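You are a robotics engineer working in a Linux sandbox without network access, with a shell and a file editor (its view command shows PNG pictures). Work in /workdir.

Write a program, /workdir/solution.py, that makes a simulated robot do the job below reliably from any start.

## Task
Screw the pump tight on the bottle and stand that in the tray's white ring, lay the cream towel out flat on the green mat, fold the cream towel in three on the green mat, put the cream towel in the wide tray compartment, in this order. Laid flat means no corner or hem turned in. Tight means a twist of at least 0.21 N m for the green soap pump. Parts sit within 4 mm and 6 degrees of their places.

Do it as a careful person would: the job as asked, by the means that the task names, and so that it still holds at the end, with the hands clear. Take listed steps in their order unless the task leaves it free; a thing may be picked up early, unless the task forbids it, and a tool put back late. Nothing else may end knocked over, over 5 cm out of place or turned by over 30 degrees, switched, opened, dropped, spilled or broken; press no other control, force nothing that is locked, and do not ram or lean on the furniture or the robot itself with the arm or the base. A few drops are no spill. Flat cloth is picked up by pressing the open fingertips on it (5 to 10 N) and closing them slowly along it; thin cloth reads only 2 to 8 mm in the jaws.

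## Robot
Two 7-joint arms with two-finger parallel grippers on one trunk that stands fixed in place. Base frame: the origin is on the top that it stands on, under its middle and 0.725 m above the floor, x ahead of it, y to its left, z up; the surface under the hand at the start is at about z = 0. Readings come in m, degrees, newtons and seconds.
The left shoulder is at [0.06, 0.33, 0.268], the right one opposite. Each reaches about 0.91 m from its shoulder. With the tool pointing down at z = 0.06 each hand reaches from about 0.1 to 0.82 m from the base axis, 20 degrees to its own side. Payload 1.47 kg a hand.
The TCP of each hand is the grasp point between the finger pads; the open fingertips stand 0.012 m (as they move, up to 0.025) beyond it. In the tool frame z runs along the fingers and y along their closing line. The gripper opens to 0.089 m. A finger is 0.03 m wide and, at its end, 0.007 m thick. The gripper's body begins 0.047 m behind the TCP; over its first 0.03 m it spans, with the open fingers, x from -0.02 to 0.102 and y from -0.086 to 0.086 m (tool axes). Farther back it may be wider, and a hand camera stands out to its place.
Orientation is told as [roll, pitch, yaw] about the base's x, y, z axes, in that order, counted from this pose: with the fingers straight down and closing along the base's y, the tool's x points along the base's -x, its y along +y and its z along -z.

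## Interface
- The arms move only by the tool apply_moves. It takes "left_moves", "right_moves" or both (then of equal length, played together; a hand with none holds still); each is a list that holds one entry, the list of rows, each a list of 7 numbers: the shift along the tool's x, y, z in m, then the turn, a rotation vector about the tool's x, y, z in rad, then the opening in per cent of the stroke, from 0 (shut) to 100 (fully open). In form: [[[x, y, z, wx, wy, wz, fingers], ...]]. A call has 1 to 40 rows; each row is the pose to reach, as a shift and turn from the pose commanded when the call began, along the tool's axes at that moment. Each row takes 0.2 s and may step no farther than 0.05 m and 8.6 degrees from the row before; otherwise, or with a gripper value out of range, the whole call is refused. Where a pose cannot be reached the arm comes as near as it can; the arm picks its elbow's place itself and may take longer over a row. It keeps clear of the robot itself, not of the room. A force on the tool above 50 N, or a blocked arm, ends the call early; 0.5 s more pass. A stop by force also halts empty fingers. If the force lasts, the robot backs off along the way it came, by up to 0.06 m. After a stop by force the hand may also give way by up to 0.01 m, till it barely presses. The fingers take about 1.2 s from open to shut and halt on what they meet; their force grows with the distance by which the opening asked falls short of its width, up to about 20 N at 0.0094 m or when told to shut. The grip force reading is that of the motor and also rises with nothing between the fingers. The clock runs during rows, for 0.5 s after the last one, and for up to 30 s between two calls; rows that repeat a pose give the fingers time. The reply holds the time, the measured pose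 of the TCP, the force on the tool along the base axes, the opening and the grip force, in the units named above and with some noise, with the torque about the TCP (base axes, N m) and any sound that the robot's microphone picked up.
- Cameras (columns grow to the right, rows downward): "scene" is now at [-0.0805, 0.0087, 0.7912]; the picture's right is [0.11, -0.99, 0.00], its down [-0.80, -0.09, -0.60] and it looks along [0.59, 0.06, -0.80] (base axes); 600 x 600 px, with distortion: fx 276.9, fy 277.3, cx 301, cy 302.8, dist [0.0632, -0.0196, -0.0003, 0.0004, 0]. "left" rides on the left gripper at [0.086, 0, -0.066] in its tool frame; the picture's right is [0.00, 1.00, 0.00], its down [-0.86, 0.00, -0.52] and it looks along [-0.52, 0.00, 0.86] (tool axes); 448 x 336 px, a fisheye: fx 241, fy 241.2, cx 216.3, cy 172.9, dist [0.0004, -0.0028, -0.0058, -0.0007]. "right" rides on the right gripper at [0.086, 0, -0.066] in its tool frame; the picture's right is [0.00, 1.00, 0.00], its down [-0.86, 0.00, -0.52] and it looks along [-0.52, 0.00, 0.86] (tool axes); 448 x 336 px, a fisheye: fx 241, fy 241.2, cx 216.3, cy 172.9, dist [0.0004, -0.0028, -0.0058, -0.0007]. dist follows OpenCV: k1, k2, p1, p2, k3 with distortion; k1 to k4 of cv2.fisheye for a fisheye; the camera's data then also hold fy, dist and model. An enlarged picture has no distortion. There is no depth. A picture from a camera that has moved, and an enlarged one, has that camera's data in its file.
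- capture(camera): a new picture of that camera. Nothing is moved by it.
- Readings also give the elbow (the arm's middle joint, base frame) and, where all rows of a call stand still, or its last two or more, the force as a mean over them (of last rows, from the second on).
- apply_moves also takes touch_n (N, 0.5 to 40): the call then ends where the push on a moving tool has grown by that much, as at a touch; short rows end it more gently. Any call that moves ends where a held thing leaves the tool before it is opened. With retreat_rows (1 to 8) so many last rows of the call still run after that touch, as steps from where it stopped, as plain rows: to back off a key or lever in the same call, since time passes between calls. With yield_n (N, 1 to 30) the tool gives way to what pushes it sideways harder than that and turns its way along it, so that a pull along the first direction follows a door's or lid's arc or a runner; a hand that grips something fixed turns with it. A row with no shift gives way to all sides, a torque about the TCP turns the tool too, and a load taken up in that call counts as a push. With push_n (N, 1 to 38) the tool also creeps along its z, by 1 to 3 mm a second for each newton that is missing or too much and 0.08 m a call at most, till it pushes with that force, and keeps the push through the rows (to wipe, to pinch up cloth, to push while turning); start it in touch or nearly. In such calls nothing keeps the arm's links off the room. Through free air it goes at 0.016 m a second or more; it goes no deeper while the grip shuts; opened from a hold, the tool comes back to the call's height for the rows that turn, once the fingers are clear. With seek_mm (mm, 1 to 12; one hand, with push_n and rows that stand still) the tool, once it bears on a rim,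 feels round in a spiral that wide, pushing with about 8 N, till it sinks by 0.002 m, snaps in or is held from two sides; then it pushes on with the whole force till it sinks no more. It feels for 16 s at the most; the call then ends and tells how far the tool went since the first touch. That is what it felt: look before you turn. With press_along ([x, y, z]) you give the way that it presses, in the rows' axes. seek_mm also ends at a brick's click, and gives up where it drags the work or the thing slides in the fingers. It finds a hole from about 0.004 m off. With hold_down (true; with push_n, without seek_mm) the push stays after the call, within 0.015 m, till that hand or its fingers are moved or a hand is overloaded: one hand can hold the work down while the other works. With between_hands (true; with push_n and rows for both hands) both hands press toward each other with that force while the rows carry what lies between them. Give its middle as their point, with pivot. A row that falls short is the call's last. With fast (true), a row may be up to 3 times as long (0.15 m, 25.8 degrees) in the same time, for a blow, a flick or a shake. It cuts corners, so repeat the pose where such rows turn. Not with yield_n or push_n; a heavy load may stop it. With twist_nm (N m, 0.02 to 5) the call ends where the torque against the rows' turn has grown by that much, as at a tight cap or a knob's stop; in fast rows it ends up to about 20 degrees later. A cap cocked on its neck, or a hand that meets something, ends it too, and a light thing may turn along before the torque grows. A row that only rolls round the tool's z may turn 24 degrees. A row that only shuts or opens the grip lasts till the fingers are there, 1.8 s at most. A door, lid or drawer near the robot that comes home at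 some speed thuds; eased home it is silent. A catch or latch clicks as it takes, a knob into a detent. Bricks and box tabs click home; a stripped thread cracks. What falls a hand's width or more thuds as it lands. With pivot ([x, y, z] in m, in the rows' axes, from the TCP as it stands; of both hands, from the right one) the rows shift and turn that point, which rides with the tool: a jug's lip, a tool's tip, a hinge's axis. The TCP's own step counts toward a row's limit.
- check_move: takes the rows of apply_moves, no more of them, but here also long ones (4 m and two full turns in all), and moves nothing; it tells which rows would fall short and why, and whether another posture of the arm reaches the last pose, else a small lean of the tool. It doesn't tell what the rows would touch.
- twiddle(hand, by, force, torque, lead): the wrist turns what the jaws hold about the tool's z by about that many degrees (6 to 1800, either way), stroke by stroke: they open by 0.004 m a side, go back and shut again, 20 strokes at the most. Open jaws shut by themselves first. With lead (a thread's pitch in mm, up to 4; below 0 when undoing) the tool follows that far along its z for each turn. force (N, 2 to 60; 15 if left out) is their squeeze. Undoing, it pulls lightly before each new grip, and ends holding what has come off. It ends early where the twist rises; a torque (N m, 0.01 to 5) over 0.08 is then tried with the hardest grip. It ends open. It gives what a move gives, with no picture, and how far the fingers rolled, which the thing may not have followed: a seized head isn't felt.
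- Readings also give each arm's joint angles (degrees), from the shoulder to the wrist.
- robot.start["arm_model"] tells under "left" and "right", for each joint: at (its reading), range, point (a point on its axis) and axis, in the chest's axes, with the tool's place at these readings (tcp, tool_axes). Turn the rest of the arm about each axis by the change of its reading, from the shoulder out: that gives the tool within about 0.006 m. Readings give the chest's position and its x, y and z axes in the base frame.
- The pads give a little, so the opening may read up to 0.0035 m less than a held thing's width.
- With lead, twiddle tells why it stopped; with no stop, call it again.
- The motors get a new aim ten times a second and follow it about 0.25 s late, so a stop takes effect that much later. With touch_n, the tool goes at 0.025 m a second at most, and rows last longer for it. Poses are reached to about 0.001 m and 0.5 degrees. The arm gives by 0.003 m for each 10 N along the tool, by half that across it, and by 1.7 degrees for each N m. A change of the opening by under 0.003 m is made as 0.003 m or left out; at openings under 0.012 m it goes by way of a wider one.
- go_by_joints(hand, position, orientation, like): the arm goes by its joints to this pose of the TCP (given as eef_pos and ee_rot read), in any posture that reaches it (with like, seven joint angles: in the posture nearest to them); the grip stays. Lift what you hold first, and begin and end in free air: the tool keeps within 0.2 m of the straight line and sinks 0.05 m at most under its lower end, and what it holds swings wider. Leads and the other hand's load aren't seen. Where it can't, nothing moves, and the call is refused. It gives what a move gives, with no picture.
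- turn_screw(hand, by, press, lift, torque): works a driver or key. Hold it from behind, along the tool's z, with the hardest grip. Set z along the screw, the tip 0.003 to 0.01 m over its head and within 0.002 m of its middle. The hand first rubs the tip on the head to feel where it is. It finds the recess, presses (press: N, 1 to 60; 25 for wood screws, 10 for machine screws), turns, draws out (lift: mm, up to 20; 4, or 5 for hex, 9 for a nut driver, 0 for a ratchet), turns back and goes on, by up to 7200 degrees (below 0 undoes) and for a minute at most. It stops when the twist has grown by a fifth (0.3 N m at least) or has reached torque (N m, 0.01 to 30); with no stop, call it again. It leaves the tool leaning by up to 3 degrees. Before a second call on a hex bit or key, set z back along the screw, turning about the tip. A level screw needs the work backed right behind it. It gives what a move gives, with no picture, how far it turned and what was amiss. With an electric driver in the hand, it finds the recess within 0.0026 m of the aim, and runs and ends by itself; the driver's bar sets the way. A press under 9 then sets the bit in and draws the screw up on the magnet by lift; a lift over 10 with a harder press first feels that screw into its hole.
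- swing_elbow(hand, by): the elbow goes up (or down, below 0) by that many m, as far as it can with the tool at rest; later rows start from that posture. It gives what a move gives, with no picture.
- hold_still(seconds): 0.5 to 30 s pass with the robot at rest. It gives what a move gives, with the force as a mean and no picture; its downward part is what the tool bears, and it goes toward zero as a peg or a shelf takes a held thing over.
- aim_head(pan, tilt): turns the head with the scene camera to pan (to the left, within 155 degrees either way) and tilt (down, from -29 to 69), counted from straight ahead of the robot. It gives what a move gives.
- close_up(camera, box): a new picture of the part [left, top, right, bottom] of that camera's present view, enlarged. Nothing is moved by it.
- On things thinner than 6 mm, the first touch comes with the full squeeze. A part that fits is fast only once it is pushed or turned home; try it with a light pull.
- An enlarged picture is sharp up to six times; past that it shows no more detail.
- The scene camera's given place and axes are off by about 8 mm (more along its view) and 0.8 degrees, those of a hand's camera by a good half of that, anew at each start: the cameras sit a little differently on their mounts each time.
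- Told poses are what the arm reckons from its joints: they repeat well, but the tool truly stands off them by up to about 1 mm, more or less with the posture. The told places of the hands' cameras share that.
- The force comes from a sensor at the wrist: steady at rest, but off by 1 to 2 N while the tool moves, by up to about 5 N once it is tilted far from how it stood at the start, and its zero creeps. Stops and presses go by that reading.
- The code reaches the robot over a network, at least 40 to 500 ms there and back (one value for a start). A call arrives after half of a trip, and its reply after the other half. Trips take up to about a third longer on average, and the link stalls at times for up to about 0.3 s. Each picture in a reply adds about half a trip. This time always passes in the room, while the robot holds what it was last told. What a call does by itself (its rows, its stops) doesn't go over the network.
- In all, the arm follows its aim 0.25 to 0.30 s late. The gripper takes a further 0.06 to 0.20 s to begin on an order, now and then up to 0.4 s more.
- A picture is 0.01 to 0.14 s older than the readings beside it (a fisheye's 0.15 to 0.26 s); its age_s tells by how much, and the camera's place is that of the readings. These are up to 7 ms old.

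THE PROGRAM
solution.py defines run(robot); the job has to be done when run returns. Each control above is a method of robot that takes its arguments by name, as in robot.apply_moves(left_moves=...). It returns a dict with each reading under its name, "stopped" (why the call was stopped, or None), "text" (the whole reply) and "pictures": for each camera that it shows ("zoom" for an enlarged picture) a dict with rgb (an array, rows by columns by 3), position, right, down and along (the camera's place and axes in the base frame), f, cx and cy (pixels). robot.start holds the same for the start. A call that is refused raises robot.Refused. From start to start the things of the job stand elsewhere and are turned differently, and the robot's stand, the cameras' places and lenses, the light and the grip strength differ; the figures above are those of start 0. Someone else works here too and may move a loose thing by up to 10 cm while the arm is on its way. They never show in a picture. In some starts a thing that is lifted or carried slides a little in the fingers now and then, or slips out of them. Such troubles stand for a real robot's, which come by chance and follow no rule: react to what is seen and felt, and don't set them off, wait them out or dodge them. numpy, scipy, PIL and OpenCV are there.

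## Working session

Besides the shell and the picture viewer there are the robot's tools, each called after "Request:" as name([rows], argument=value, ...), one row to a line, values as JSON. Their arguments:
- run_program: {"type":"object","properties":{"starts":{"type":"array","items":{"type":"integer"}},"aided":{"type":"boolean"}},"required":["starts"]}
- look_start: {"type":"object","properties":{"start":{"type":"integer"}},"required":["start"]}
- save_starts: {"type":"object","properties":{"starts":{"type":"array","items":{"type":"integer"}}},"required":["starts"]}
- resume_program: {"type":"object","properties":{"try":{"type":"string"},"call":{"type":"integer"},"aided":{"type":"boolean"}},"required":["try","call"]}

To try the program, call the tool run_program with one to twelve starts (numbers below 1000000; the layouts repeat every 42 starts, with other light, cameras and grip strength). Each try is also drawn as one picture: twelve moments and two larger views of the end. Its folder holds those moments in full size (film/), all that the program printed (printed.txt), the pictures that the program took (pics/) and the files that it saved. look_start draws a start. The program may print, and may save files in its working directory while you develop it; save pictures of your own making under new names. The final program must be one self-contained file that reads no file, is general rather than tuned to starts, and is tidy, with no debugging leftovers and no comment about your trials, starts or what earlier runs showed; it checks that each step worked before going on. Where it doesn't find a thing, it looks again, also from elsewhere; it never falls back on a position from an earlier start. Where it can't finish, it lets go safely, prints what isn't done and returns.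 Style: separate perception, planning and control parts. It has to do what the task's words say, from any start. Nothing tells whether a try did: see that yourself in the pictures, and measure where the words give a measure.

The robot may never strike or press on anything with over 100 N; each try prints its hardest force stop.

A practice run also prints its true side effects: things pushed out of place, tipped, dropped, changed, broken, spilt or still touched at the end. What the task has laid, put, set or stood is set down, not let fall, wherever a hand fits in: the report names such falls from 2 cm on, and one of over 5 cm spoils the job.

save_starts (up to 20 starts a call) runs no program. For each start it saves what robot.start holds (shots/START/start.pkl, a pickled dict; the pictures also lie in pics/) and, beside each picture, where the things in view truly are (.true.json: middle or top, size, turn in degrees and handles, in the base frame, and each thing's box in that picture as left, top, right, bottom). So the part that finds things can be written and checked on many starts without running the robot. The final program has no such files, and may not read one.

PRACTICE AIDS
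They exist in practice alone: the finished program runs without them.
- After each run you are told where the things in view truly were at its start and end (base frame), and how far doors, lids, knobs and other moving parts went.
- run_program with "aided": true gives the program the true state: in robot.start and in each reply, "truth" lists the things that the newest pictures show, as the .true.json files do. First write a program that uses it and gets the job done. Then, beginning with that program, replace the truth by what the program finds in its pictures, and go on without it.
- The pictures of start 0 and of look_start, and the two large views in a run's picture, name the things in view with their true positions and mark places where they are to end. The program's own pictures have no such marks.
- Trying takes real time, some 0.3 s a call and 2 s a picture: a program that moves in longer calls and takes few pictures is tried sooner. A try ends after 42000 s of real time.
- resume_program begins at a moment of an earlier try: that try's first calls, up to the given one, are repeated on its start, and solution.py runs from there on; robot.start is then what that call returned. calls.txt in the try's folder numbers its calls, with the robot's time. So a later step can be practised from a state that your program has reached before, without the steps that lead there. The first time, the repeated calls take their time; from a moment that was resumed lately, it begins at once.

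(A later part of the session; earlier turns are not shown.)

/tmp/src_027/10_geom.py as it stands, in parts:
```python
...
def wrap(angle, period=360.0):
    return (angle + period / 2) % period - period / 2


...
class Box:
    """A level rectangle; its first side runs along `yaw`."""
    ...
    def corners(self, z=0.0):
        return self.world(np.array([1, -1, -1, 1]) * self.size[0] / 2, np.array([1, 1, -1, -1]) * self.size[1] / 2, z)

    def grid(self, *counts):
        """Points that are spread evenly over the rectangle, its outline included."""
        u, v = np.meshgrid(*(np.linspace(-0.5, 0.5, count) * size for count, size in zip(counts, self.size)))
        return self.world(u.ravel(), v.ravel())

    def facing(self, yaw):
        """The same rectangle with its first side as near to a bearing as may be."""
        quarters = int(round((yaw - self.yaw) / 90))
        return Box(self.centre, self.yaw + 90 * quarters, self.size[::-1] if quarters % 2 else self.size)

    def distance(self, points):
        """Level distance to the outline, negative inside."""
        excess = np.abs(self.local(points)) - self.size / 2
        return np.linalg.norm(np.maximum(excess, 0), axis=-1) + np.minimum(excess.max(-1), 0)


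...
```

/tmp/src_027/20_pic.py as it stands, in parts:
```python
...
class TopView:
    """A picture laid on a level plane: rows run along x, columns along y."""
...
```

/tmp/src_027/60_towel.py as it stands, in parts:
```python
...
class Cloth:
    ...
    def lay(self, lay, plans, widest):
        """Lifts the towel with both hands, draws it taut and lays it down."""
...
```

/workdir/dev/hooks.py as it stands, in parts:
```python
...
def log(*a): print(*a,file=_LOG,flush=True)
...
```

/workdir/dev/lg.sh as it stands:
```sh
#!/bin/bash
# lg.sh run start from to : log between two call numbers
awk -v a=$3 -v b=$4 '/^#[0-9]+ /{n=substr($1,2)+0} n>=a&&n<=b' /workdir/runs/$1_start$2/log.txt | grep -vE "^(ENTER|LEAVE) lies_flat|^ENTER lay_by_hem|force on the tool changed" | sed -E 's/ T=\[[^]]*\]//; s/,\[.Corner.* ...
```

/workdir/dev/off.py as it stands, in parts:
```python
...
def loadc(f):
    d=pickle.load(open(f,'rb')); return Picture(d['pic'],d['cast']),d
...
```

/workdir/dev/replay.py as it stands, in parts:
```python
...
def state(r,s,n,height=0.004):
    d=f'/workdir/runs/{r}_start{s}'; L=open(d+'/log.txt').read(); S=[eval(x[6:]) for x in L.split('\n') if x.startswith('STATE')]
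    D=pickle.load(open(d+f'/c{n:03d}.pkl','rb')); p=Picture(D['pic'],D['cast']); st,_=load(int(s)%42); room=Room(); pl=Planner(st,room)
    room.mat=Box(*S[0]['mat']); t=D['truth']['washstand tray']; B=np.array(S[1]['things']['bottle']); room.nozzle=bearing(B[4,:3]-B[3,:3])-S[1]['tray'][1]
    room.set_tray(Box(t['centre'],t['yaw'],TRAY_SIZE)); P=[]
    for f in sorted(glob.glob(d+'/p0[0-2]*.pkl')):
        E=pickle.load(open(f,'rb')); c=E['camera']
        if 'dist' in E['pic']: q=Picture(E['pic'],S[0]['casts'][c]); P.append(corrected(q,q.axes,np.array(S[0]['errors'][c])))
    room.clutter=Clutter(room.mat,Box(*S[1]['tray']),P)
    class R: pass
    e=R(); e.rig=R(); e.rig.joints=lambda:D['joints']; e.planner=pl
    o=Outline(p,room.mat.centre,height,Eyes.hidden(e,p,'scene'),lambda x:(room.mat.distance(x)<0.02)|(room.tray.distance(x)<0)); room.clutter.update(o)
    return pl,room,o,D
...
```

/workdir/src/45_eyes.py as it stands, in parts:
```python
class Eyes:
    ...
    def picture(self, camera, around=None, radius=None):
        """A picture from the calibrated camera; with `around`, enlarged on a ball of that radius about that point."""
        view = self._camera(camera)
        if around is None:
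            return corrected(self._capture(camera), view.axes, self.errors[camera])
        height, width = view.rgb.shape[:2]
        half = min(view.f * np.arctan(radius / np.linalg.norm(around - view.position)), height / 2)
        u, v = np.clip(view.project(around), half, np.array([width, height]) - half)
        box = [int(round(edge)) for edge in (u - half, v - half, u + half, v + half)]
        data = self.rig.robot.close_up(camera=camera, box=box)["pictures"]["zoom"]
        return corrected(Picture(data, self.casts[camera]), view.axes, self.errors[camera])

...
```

View /tmp/k1.png

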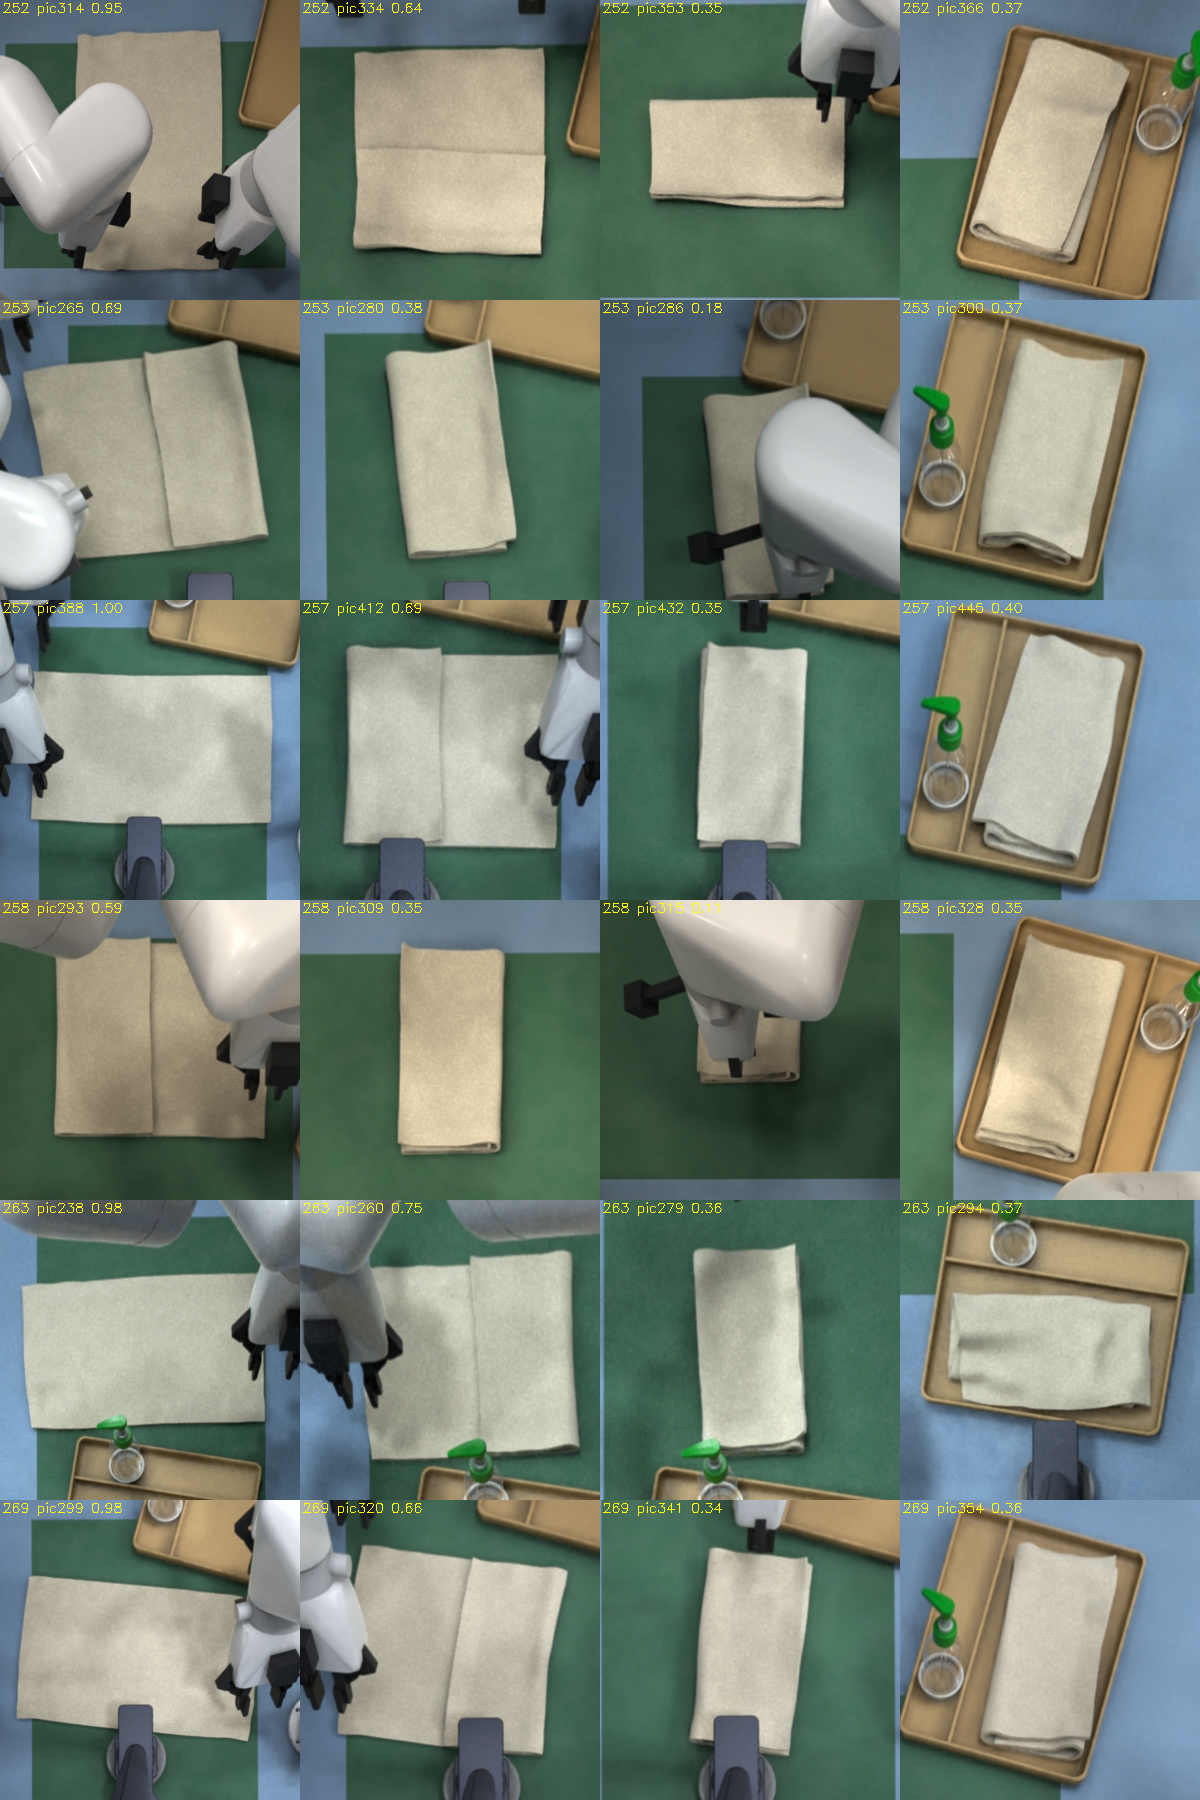

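View /tmp/k2.png

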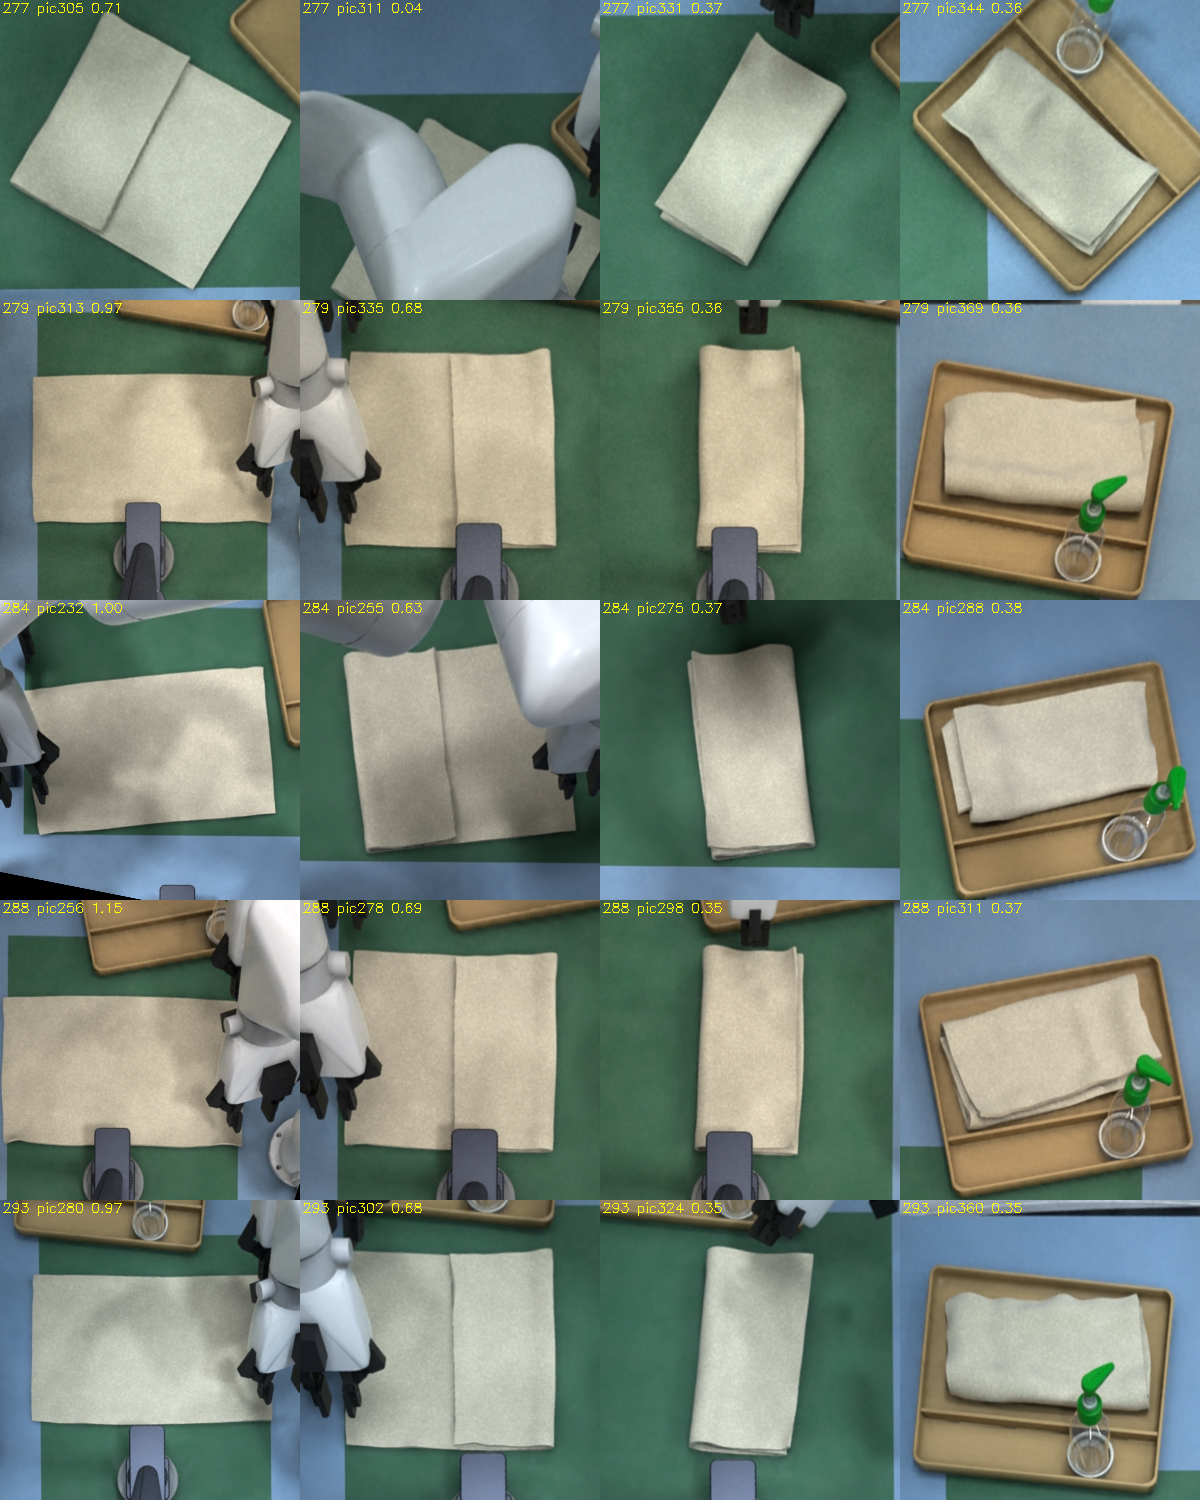

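```bash
cd /workdir; sed -n 1,275p src/37_cloth_plan.py
```

```text
# ---------------------------------------------------------------- planning: the towel

PINCH_HEIGHT = 0.02
FINGER_REACH = 0.025            # of the shut fingers beyond the TCP
HOVER_HEIGHT = 0.12
LAY_HEIGHT = 0.009              # of the fingertips when they let go
HANG_HEIGHT = 0.495
HEM_INSET = 0.014               # from a hem to the middle of the fingers that pinch it
SIDE_INSET = 0.02               # and from the hem's end
HEM_OPENING = 0.036
HEM_BITE = HEM_INSET + HEM_OPENING / 2          # the depth of the cloth that such a pinch gathers
PACKET_INSET = 0.012            # from the end of the folded towel to the middle of the fingers
PACKET_OPENING = 0.07
DIAGONAL_SPAN = 0.41
LAYER = 0.006
DOUBLED_SIZE = np.array([0.48, 0.22])
FIRST_FLAP = TOWEL_SIZE[0] / 3 - 0.01         # the rest of a third goes into the crease
TRAY_SLIDE = 0.035              # how far the tray may be moved out of the way
TRAY_TURN = 22.0
FEET = [(0.0, 0.0, 0.052), (0.06, 0.33, 0.075), (0.06, -0.33, 0.075)]         # of the pole and the arms: x, y, radius


def compartment(tray):
    return Box(tray.world(*COMPARTMENT_IN_TRAY), tray.yaw + 90, COMPARTMENT_SIZE[::-1])


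def gap_to_circles(points, circles):
    return np.min([np.linalg.norm(points[..., :2] - (x, y), axis=-1) - radius for x, y, radius in circles], axis=0)


class Sites:
    """Rates places for the towel: on the mat, give or take `overhang`, and clear of all that stands about."""

    def __init__(self, room, overhang, tray=None):
        self.mat, self.view = room.mat, room.clutter.view
        points, tray = self.view.points, tray or room.tray
        bottle = [(*tray.world(*RING_IN_TRAY)[:2], 0.045)]
        wishes = [(tray.distance(points), 0.025, 0.015), (room.clutter.field, 0.03, 0.012), (points[..., 0], 0.06, 0.02),
                  (gap_to_circles(points, FEET), 0.03, 0.02), (gap_to_circles(points, bottle), 0.06, 0.025)]
        self.crowding = sum((np.maximum(wish - gap, 0) / scale) ** 2 + np.maximum(-gap, 0) / 0.003 for gap, wish, scale in wishes)
        self.field = self.crowding + (np.maximum(room.mat.distance(points) + 0.012, 0) / overhang) ** 2

    def _costs(self, centres, yaw, size):
        shape = Box([0, 0], yaw, size)
        values = self.view.at(self.field, centres[:, None] + np.vstack([shape.grid(45, 2), shape.grid(2, 27), shape.grid(7, 5)]))
        return values.max(1) + 2 * values.mean(1) + np.sum((centres[:, :2] - [0.4, 0.0]) ** 2, axis=1) / 0.25 ** 2

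    def cost(self, box):
        return float(self._costs(box.centre[None], box.yaw, box.size)[0])

    def crowded(self, middle, yaw, length):
        """How hemmed in a line is."""
        return float(self.view.at(self.crowding, Box(middle, yaw, [length, 0]).grid(15, 1)).max())

    def best(self, size):
        """The better sites for a rectangle as (cost, box), the best first; they differ in their bearings."""
        found = []
        for quarter, slant in itertools.product((0, 90), (0, -6, 6, -15, 15, -30, 30, 45)):
            yaw, centre = 90 + wrap(self.mat.yaw + quarter + slant - 90, 180), self.mat.centre
            for reach in (0.4, 0.05):
                centres = Box(centre, self.mat.yaw, [reach, reach]).grid(17, 17)
                costs = self._costs(centres, yaw, size)
                centre = centres[costs.argmin()]
            found.append((costs.min() + abs(slant) / 60, Box(centre, yaw, size)))
        found.sort(key=lambda site: site[0])
        return [site for i, site in enumerate(found) if site[0] < found[0][0] + 6
                and all(abs(wrap(site[1].yaw - better.yaw, 180)) > 10 for _, better in found[:i])]


class Pinch:
    """A way of pinching the cloth at a point.

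    `outlet` is the bearing in which the cloth leaves the fingers; they close across it, turned by `twist`."""

    def __init__(self, point, outlet, twist, opening, cost=0.0, lean=0.0, scoop=0.0):
        self.point, self.outlet, self.twist, self.opening, self.cost, self.lean = point, outlet, twist, opening, cost, lean
        self.axes = turn(heading(outlet - 90), scoop) @ tool(outlet + twist, lean)

    def pose(self, height):
        tip = self.point + UP * (height - PINCH_HEIGHT + 0.015 * abs(np.sin(np.radians(self.lean))))
        return tip - self.axes[:, 2] * PINCH_HEIGHT, self.axes

    def held(self, tips, outlet, lean=(0.0, 0.0), level=False):
        """The pose that has the fingertips at a place and the outlet turned to a bearing; `level` keeps the pinch's own lean."""
        axes = tool(outlet + self.twist, *lean) @ TOOL_DOWN @ tool(0, self.lean * level)
        return tips - axes[:, 2] * FINGER_REACH, axes


class Way:
    """A script that begins over a pinch and goes on from it."""

    def __init__(self, pinch, poses, cost=0.0):
        self.pinch, self.cost = pinch, pinch.cost + cost
        self.poses = [pinch.pose(HOVER_HEIGHT), pinch.pose(PINCH_HEIGHT)] + poses


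def fingers_clear(room, point, yaw, opening):
    """Whether the open fingertips can land at a point without meeting the tray's walls, the robot or anything else."""
    spots = Box(point, yaw, [0.034, opening + 0.03]).grid(3, 7)
    walls = room.tray.distance(spots)
    inside = compartment(room.tray).distance(spots).max() < 0
    return (inside or walls.min() > 0.004) and gap_to_circles(spots, FEET).min() > 0.005 and room.clutter.distance(spots).min() > 0


def pinches_among(room, places, outlet, opening, scoop=0.0, count=2):
    """Pinches at the cheapest of the places (cost, point, twist) that are clear, with the hand turned and leant variously."""
    places = sorted(((cost + 2 * count_near(room.misses, point, 0.008), point, twist) for cost, point, twist in places), key=lambda place: place[0])
    clear = [place for place in places if fingers_clear(room, place[1], outlet + place[2], opening)]
    return [Pinch(room.floor(point), outlet, twist + flip, opening, cost + abs(lean) / 20, lean, scoop)
            for cost, point, twist in clear[:count] for flip in (0, 180) for lean in (0, 25, -25)]


def corner_pinches(room, corner):
    """Wide pinches that gather a corner from both sides."""
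    places = [(60 * more + abs(twist) / 30, corner.point + heading(corner.inward) * (0.025 + more), twist)
              for more in (0.0, 0.01, 0.025, 0.045, 0.075) for twist in (0, -20, 20, -45, 45, 90)]
    return pinches_among(room, places, corner.inward, 0.071)


def hem_pinches(room, hem, corner, freely=False):
    """Pinches that raise a ridge along a hem, near one of its ends; `freely` admits skew ones and those farther in."""
    along = hem.along if corner is hem.corners[0] else -hem.along
    places = [(40 * more + (240 if freely else 120) * deeper + abs(skew) / 20,
               corner.point + along * (SIDE_INSET + more) - hem.outward * (HEM_INSET + deeper), 90 + skew)
              for more in (0.0, 0.02, 0.04) for deeper in (0.0, 0.01, 0.025) for skew in ((0, -20, 20) if freely else (0,))]
    return pinches_among(room, places, bearing(-hem.outward), HEM_OPENING, count=10 if freely else 2)


def from_foot(hand, point):
    return point - [0.06, 0.33 * SIDE[hand], 0.07]


def strain(hand, point):
    """How hard a point is on an arm: too near its foot, too far away, or across the pole."""
    distance = np.linalg.norm(from_foot(hand, point))
    return max(0.22 - distance, 0) / 0.03 + max(distance - 0.68, 0) / 0.05 + (point[1] * SIDE[hand] < 0.05) * max(0.2 - point[0], 0) / 0.04


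def leaning(hand, point, angle):
    """A lean (angle, bearing) that eases a point: outwards for reach, inwards near the arm's own foot."""
    offset, angle = from_foot(hand, point), min(angle, 25) if point[2] < 0.08 else angle
    if np.linalg.norm(offset[:2]) < 0.32 and np.linalg.norm(offset) < 0.45:
        return 0.9 * angle, bearing(-offset - [0.15, 0, 0])
    return (angle, bearing(offset)) if np.linalg.norm(offset) > 0.55 else (0, 0)


class Lay:
    """Holding the towel up by two points and drawing it down on a site.

    The site's first side points from the right hand to the left one; the hands go across it, `sense` times to its right.
    `span` is the distance between the fingertips, and `bite` the depth of the cloth that is gathered in them."""

    def __init__(self, points, over, site, sense, spans, bite):
        self.points, self.site, self.span, self.onward = points, site, spans[1], -site.across * sense
        self.first_yaw = 90 + wrap(bearing(points["left"] - points["right"]) - 90)
        self.swivel = 90 + wrap(site.yaw - 90) - self.first_yaw
        depth, onward = site.size[1], self.onward
        hang, end = depth - bite, site.centre + onward * (depth / 2 - bite + 0.003)
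        self.start = site.centre - onward * (depth / 2 + 0.033)
        self.frames = [(over + (self.start - over) * t + UP * (hang + 0.075 - 0.03 * t), self.swivel * t, spans[0])
                       for t in np.linspace(0, 1, 2 + int(abs(self.swivel) // 45))]
        self.frames += [(middle, self.swivel, self.span) for middle in (
            self.start + onward * 0.07 + UP * (hang - 0.03), end + onward * 0.004 + UP * 0.035, end + UP * LAY_HEIGHT)]

    def track(self, hand):
        """The hand's places, with the angle that the towel has turned by then."""
        return [(middle + heading(self.first_yaw + swivel) * span / 2 * SIDE[hand], swivel) for middle, swivel, span in self.frames]

    def cost(self, sites):
        """How awkward it is likely to be; infinite where the hands would cross."""
        slants = np.abs([self.first_yaw - 90, self.first_yaw + self.swivel - 90])
        if slants.max() > 112:
            return np.inf
        strains = [strain(hand, point) for hand in HANDS for point in (self.points[hand], self.track(hand)[-4][0], self.track(hand)[-1][0])]
        return (0.5 * np.sum((slants / 90) ** 2) + abs(self.swivel) / 150 + 0.6 * sum(strains)
                + 0.1 * sites.crowded(self.start, self.site.yaw, self.span))

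    def ways(self, hand, pinches, slacks=(0,)):
        track = self.track(hand)
        return [Way(pinch, [pinch.pose(0.07)] + [pinch.held(p, pinch.outlet + swivel + slack, leaning(hand, p, lean)) for p, swivel in track],
                    abs(slack) / 40 + lean / 125) for pinch in pinches for slack in slacks for lean in (0, 25, 50)]


class Trail:
    """Lifting the towel by one point and drawing it down again, so that its lowest corner lies out on the site."""

    def __init__(self, site, hand):
        self.site, self.hand, self.aside = site, hand, site.along * SIDE[hand]
        self.start, self.outlet = site.centre - self.aside * 0.07, bearing(-self.aside)
        self.points = [self.start + self.aside * run + UP * height
                       for run, height in ((0.0, HANG_HEIGHT), (0.08, 0.415), (0.29, 0.195), (0.29, 0.035))]

    def ways(self, pinches):
        return [Way(pinch, [pinch.pose(0.2)] + [pinch.held(p, self.outlet + slack, leaning(self.hand, p, lean)) for p in self.points],
                    abs(slack) / 120 + lean / 250)
                for pinch in pinches for slack in (0, -60, 60, -120, 120) for lean in (0, 25, 50)]

    def is_whole(self, tail):
        """Whether the tail came down as early as it does when the towel hangs from a corner."""
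        return (tail - self.start) @ self.aside < 0.11

    def lays(self, tail):
        """Laying the towel down doubled, with its tail in the other hand."""
        return [Lay({self.hand: self.points[2], OTHER[self.hand]: tail}, self.site.centre, self.site, sense, (0.34, DIAGONAL_SPAN), 0.02)
                for sense in (1, -1)]


def trails(room, sites, corner):
    """Choices (cost, trail, hand, ways) for trailing the towel from a corner; the hand must not hide the tail from the head."""
    pinches = corner_pinches(room, corner)
    for (cost, site), half_turn, hand in itertools.product(sites.best(DOUBLED_SIZE), (0, 180), HANDS):
        trail = Trail(site.facing(site.yaw + half_turn), hand)
        cost += min(lay.cost(sites) for lay in trail.lays(trail.start)) + strain(hand, corner.point) + 8 * max(-trail.aside[0] - 0.2, 0)
        yield cost, trail, hand, lambda trail=trail: trail.ways(pinches)


def hem_lays(room, sites, places, hem):
    """Choices (cost, (lay, hem, face), ways of a hand) for laying the towel out on one of the places (cost, box) by a hem.

    The face that is up stays up (1) or, if need be, comes to lie below (-1)."""
    square = {corner: corner.clean and corner.angle > 70 for corner in hem.corners}
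    pinches = {c: hem_pinches(room, hem, c) if square[c] else corner_pinches(room, c) for c in hem.corners}
    if not all(pinches.values()):
        return
    held = [pinches[corner][0].point for corner in hem.corners]
    over = at_height(np.mean(held, 0) - hem.outward * 0.35 * hem.depth, 0.0)
    span = min(hem.length - 2 * SIDE_INSET, np.linalg.norm(held[0] - held[1]))
    for (cost, site), half_turn, sense, face in itertools.product(places, (0, 180), (1, -1), (1, -1)):
        corners = dict(zip(HANDS, hem.corners[::-sense * face]))
        lay = Lay({hand: corners[hand].point for hand in HANDS}, over, site.facing(site.yaw + half_turn + 90 * (not hem.long)),
                  sense, (span - 0.005, span + 0.005), HEM_BITE)
        yield (hem.fault + cost + lay.cost(sites) + (face < 0) * (3 if all(square.values()) else 5), (lay, hem, face),
               lambda hand, lay=lay, at=corners: lay.ways(hand, pinches[at[hand]], (0,) if square[at[hand]] else (0, -30, 30)))


def diagonal_lays(room, sites, trail, held, pose, tail):
    """Choices for laying the trailed towel down doubled, with its tail in the second hand."""
    hand, other = trail.hand, OTHER[trail.hand]
    pinches = {hand: [Pinch(at_height(pose[0], 0.0), trail.outlet, held.twist, held.opening)], other: corner_pinches(room, tail)}

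    def ways(lay, h):
        found = lay.ways(h, pinches[h], (0, -30, 30, -70, 70))
        for way in found if h == hand else []:
            way.poses[:3] = [pose] * 3
        return found
    return [(lay.cost(sites), lay, lambda h, lay=lay: ways(lay, h)) for lay in trail.lays(tail.point)]


def fold_ways(pinches, crease, out, tip_over, below):
    """Turning the flap that lies towards `out` over a crease, onto cloth that is `below` thick."""
    ways = []
    for pinch in pinches:
        reach, poses = 2 * (pinch.point - crease) @ out - 0.012 - pinch.opening / 2, []
        for angle in (25, 60, 90, 120, 155, 180):
            share, rise = (1 - np.cos(np.radians(angle))) / 2, np.sin(np.radians(angle)) * 0.36 * reach
            axes = turn(np.cross(out, UP), tip_over * angle / 180) @ pinch.axes
            tips = pinch.point - out * reach * share + UP * (rise + 0.004 + angle / 180 * (below + 0.004 + tip_over / 7000))
            poses.append((tips - axes[:, 2] * FINGER_REACH, axes))
        away = poses[-1][0] - axes[:, 2] * 0.04
        ways.append(Way(pinch, poses + [(away, axes), (away + UP * 0.06, axes)]))
    return ways


def folds(room, box, tips, flap, below):
    """Choices for turning a flap over with both hands, from the end that the box faces; `tips` are the cloth's corners."""
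    crease = box.world(box.size[0] / 2 - flap, 0)
    hem = Hem(tips[3], tips[0], False)

    def ways_of(corners, tip_over, freely):
        return lambda hand: fold_ways(hem_pinches(room, hem, corners[hand], freely), crease, box.along, tip_over, below)
    return [(cost - hem.along[1] * sense, box, ways_of(dict(zip(HANDS, hem.corners[::-sense])), tip_over, freely))
            for sense in (1, -1) if hem.along[1] * sense > -0.4
            for cost, tip_over, freely in ((0.0, 45, False), (1.5, 0, False), (2.5, 0, True))]
```

```bash
cd /workdir; cat > dev/over.py <<'E'
# over.py run starts : overhang of the towel that was accepted as flat (dev logs)
import sys,re,ast
exec(open('/workdir/dev/off.py').read())
for s in sys.argv[2:]:
    txt=open(f'/workdir/runs/{sys.argv[1]}_start{s}/log.txt').read(); L=txt.split('\n')
    S=ast.literal_eval([l for l in L if l.startswith('STATE')][-1][6:]); mat=Box(*S['mat'])
    def box(l):
        m=re.findall(r'Box\(\[([^]]*)\],([-0-9.]+),\[([^]]*)\]',l)[-1]; return Box(np.array(m[0].split(),float),float(m[1]),np.array(m[2].split(),float))
    i=[k for k,l in enumerate(L) if l.startswith('LOOK') and 'folds=1' in l]
    if not i: continue
    flat=[l for l in L[:i[-1]] if l.startswith('LOOK') and 'folds=0' in l][-1]; b=box(flat); lay=box([l for l in L[:i[-1]] if l.startswith('LAY')][-1])
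    g=b.grid(60,40); d=mat.distance(g)
    print(s,f'over {d.max()*1000:.0f} mm, off-mat share {np.mean(d>0):.3f}; site over {mat.distance(lay.corners()).max()*1000:.0f}; miss {((b.centre-lay.centre)*1000).round()[:2]} {wrap(b.yaw-lay.facing(b.yaw).yaw):.0f}',lay.size,lay.yaw)
E
python3 dev/over.py 027 252 253 257 258 263 269 277 279 284 288 293; python3 dev/over.py 026 $(ls runs | grep 026_ | sed 's/.*start//')
```

```text
252 over 12 mm, off-mat share 0.050; site over 9; miss [4. 7.] 0 [0.418 0.257] 359.6
253 over 8 mm, off-mat share 0.050; site over 9; miss [ 7. -1.] 0 [0.418 0.257] 90.0
257 over 8 mm, off-mat share 0.043; site over 9; miss [12.  1.] -0 [0.418 0.257] 90.0
258 over -11 mm, off-mat share 0.000; site over -12; miss [-0. -6.] 0 [0.257 0.418] 180.0
263 over 22 mm, off-mat share 0.052; site over 9; miss [-16.  10.] 2 [0.418 0.257] 89.9
269 over 28 mm, off-mat share 0.053; site over 28; miss [-5.  2.] 0 [0.418 0.257] 83.9
277 over 20 mm, off-mat share 0.008; site over 16; miss [5. 1.] 1 [0.257 0.418] 150.1
279 over 8 mm, off-mat share 0.050; site over 9; miss [-5. -2.] 0 [0.418 0.257] 89.8
284 over 4 mm, off-mat share 0.003; site over 3; miss [-8. -2.] -0 [0.418 0.257] 96.2
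288 over 8 mm, off-mat share 0.046; site over 9; miss [-13.  -1.] -0 [0.418 0.257] 89.9
293 over 11 mm, off-mat share 0.050; site over 9; miss [6. 4.] -0 [0.418 0.257] 90.1
215 over 9 mm, off-mat share 0.050; site over 9; miss [ 4. -3.] 0 [0.418 0.257] 90.0
220 over 17 mm, off-mat share 0.045; site over 9; miss [12.  6.] -2 [0.418 0.257] 90.0
221 over 9 mm, off-mat share 0.050; site over 9; miss [-6. -2.] -0 [0.418 0.257] 89.9
222 over 13 mm, off-mat share 0.040; site over 9; miss [-6. -0.] 1 [0.257 0.418] 449.9
225 over 9 mm, off-mat share 0.050; site over 9; miss [ 5. -2.] 0 [0.418 0.257] 90.0
227 over 22 mm, off-mat share 0.047; site over 24; miss [-5. -1.] -0 [0.418 0.257] 83.9
229 over 44 mm, off-mat share 0.056; site over 45; miss [-0.  3.] 1 [0.257 0.418] 149.8
234 over 48 mm, off-mat share 0.075; site over 45; miss [3. 1.] -1 [0.257 0.418] 150.0
237 over 11 mm, off-mat share 0.050; site over 9; miss [-6.  4.] 1 [0.418 0.257] 90.0
240 over 12 mm, off-mat share 0.048; site over 9; miss [ 5. -3.] 1 [0.257 0.418] 450.0
251 over 8 mm, off-mat share 0.050; site over 9; miss [-5. -1.] 0 [0.418 0.257] 90.0
```

```bash
cd /workdir; dev/lg.sh 027 253 195 240 200 | grep -vE "go_by|close_up|check_move|follow_tray" | cut -c1-220; python3 - <<'E'
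exec(open('/workdir/dev/off.py').read())
d='/workdir/runs/027_start253/'
T=[]
import re
ns=[int(l.split()[0][1:]) for l in open(d+'log.txt') if l.startswith('#') and 'close_up' in l and 194<int(l.split()[0][1:])<240]
for n in ns:
    p,_=loadc(d+f'c{n:03d}.pkl')
    if p.f>1100: continue
    v=TopView(p,[0.23,0,0],0.28,0.56/330,0.004); im=np.ascontiguousarray(np.clip(v.colours*200/np.percentile(v.colours,93),0,255).astype(np.uint8)[::-1,::-1,::-1][:330,:330]); cv2.putText(im,str(n),(2,12),0,0.5,(0,255,255),1); T.append(im)
cv2.imwrite('/tmp/v.png',np.hstack(T))
E
```

```text
LOOK 195 Outline(area=1.00 Box([ 0.2231 -0.016 ],90.0,[0.4146 0.2575]) short=0.0075 folds=0 hems [(s, 1.5), (s, 1.5), (L, 1.6), (L, 1.7)]
ENTER fold ((Box([ 0.2231 -0.016 ],90.0,[0.4146 0.2575]),Box([ 0.2231 -0.016 ],270.0,[0.4146 0.2575])),0.1293,0.006)
TAKE {'left': ([0.333, -0.211], 90, 270, -25, 0.036), 'right': ([0.119, -0.21], 90, 90, 25, 0.036)} merit 3.0 end {'left': ([0.36, 0.035, 0.122], [-48.0, 17.0, -18.0]), 'right': ([0.146, 0.033, 0.122]
#202 apply  t=433.9 l [0.341,-0.2121,0.0596] r=[0.1,24.7,-0.3] F=[0.4,-0.7,0.6] g=0.0355/0.0
#202 apply  t=433.9 r [0.1271,-0.2102,0.0598] r=[0.0,-24.8,179.7] F=[0.4,-1.5,0.3] g=0.0355/0.0
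#203 apply {'touch_n': 3} t=436.5 l [0.3412,-0.2119,0.0317] r=[0.2,24.7,-0.3] F=[0.1,-0.2,2.4] g=0.0358/0.3
#204 apply {'touch_n': 3} t=439.1 r [0.1273,-0.2097,0.0317] r=[-0.1,-24.8,179.7] F=[0.9,-1.8,2.3] g=0.0355/0.0
#205 apply {'push_n': 8} t=443.1 l [0.3425,-0.2123,0.0313] r=[-0.1,24.6,-0.2] F=[1.3,-0.4,7.2] g=0.0038/28.0
#206 apply {'push_n': 8} t=446.9 r [0.1282,-0.2087,0.0316] r=[-0.3,-24.7,179.8] F=[1.8,-1.1,6.6] g=0.0038/27.4
#207 apply  t=447.9 l [0.3413,-0.212,0.0359] r=[0.1,24.8,-0.3] F=[0.2,-0.8,0.9] g=0.0038/27.7
#207 apply  t=447.9 r [0.1272,-0.2105,0.0367] r=[-0.1,-24.9,179.7] F=[0.5,-1.4,0.2] g=0.0038/27.9
#208 apply  t=452.9 l [0.3436,0.0091,0.0367] r=[-47.7,17.3,-18.2] F=[0.1,-1.3,-0.4] g=0.0035/27.5
#208 apply  t=452.9 r [0.1293,0.0077,0.0365] r=[47.9,-17.1,161.9] F=[-0.5,-0.5,1.5] g=0.0038/27.9
#209 apply  t=454.3 l [0.3435,0.0089,0.0368] r=[-47.7,17.3,-18.3] F=[0.2,-1.5,-0.4] g=0.0218/0.0
#209 apply  t=454.3 r [0.1292,0.0075,0.0367] r=[47.9,-17.1,161.4] F=[-0.4,-0.7,1.7] g=0.0221/0.1
#210 apply  t=456.8 l [0.3601,0.0348,0.1218] r=[-47.5,17.0,-18.5] F=[0.3,-1.3,-0.7] g=0.0218/0.2
#210 apply  t=456.8 r [0.1464,0.034,0.1221] r=[47.6,-17.1,161.9] F=[-0.3,-0.4,1.3] g=0.0221/0.0
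LEAVE fold Box([ 0.2231 -0.016 ],270.0,[0.4146 0.2575])
LOOK 218 Outline(area=0.68 Box([0.2546 0.0798],98.3,[0.2789 0.2593]) short=0.0716 folds=1 hems [(s, 4.4), (s, 4.8)]
ENTER fold ((Box([0.2546 0.0798],458.3,[0.2789 0.2593])),0.1394,0.012)
TAKE {'left': ([0.137, 0.191], -81, 290, -25, 0.036), 'right': ([0.343, 0.225], -81, 90, 0, 0.036)} merit 4.1 end {'left': ([0.145, -0.044, 0.139], [-0.0, 25.0, -151.0]), 'right': ([0.376, -0.005, 0.1
#226 apply  t=487.1 l [0.1298,0.1863,0.0595] r=[-0.1,24.7,-150.5] F=[-0.3,0.0,0.6] g=0.0355/0.1
#226 apply  t=487.1 r [0.3435,0.2252,0.0553] r=[-0.2,-0.2,9.4] F=[0.1,-0.2,0.2] g=0.0358/0.2
#227 apply {'touch_n': 3} t=489.7 l [0.1292,0.1862,0.0325] r=[0.1,25.1,-150.4] F=[0.1,-0.4,2.3] g=0.0358/0.2
#228 apply {'touch_n': 3} t=492.3 r [0.3427,0.2262,0.0285] r=[-0.3,-0.2,9.4] F=[-0.1,-0.6,2.0] g=0.0358/1.1
#229 apply {'push_n': 8} t=500.0 l [0.1295,0.1841,0.0315] r=[0.3,25.0,-150.3] F=[0.5,-0.1,9.6] g=0.0035/11.2
#230 apply {'push_n': 8} t=503.4 r [0.3434,0.225,0.028] r=[-0.3,-0.1,9.6] F=[-0.8,-2.6,7.7] g=0.0048/27.8
#231 apply  t=504.4 l [0.1291,0.1871,0.0365] r=[0.1,25.1,-150.4] F=[0.4,-0.2,0.8] g=0.0032/10.4
#231 apply  t=504.4 r [0.3422,0.2254,0.0313] r=[-0.3,0.1,9.7] F=[-0.5,-0.4,0.2] g=0.0045/27.7
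#232 apply  t=509.8 l [0.16,-0.0372,0.0444] r=[0.0,25.1,-150.4] F=[0.4,-0.1,3.7] g=0.0029/9.7
#232 apply  t=509.8 r [0.3753,-0.0057,0.0446] r=[0.2,0.0,9.2] F=[-0.2,-0.2,0.5] g=0.0045/27.8
#233 apply  t=511.4 l [0.1601,-0.036,0.0435] r=[0.1,25.1,-150.4] F=[0.3,-0.3,2.0] g=0.0221/0.0
#233 apply  t=511.4 r [0.3752,-0.0056,0.0446] r=[0.2,0.0,9.2] F=[-0.1,-0.1,0.3] g=0.0224/0.1
#234 apply  t=514.7 l [0.1453,-0.0442,0.1388] r=[0.1,25.1,-150.4] F=[0.0,0.1,0.7] g=0.0221/0.1
#234 apply  t=514.7 r [0.3757,-0.0041,0.1447] r=[0.2,0.0,9.2] F=[0.0,-0.1,0.1] g=0.0224/0.1
LEAVE fold Box([0.2546 0.0798],458.3,[0.2789 0.2593])
LOOK 239 Outline(area=0.36 Box([0.2657 0.0189],6.4,[0.2707 0.1422]) short=0.1038 folds=2 hems []
```

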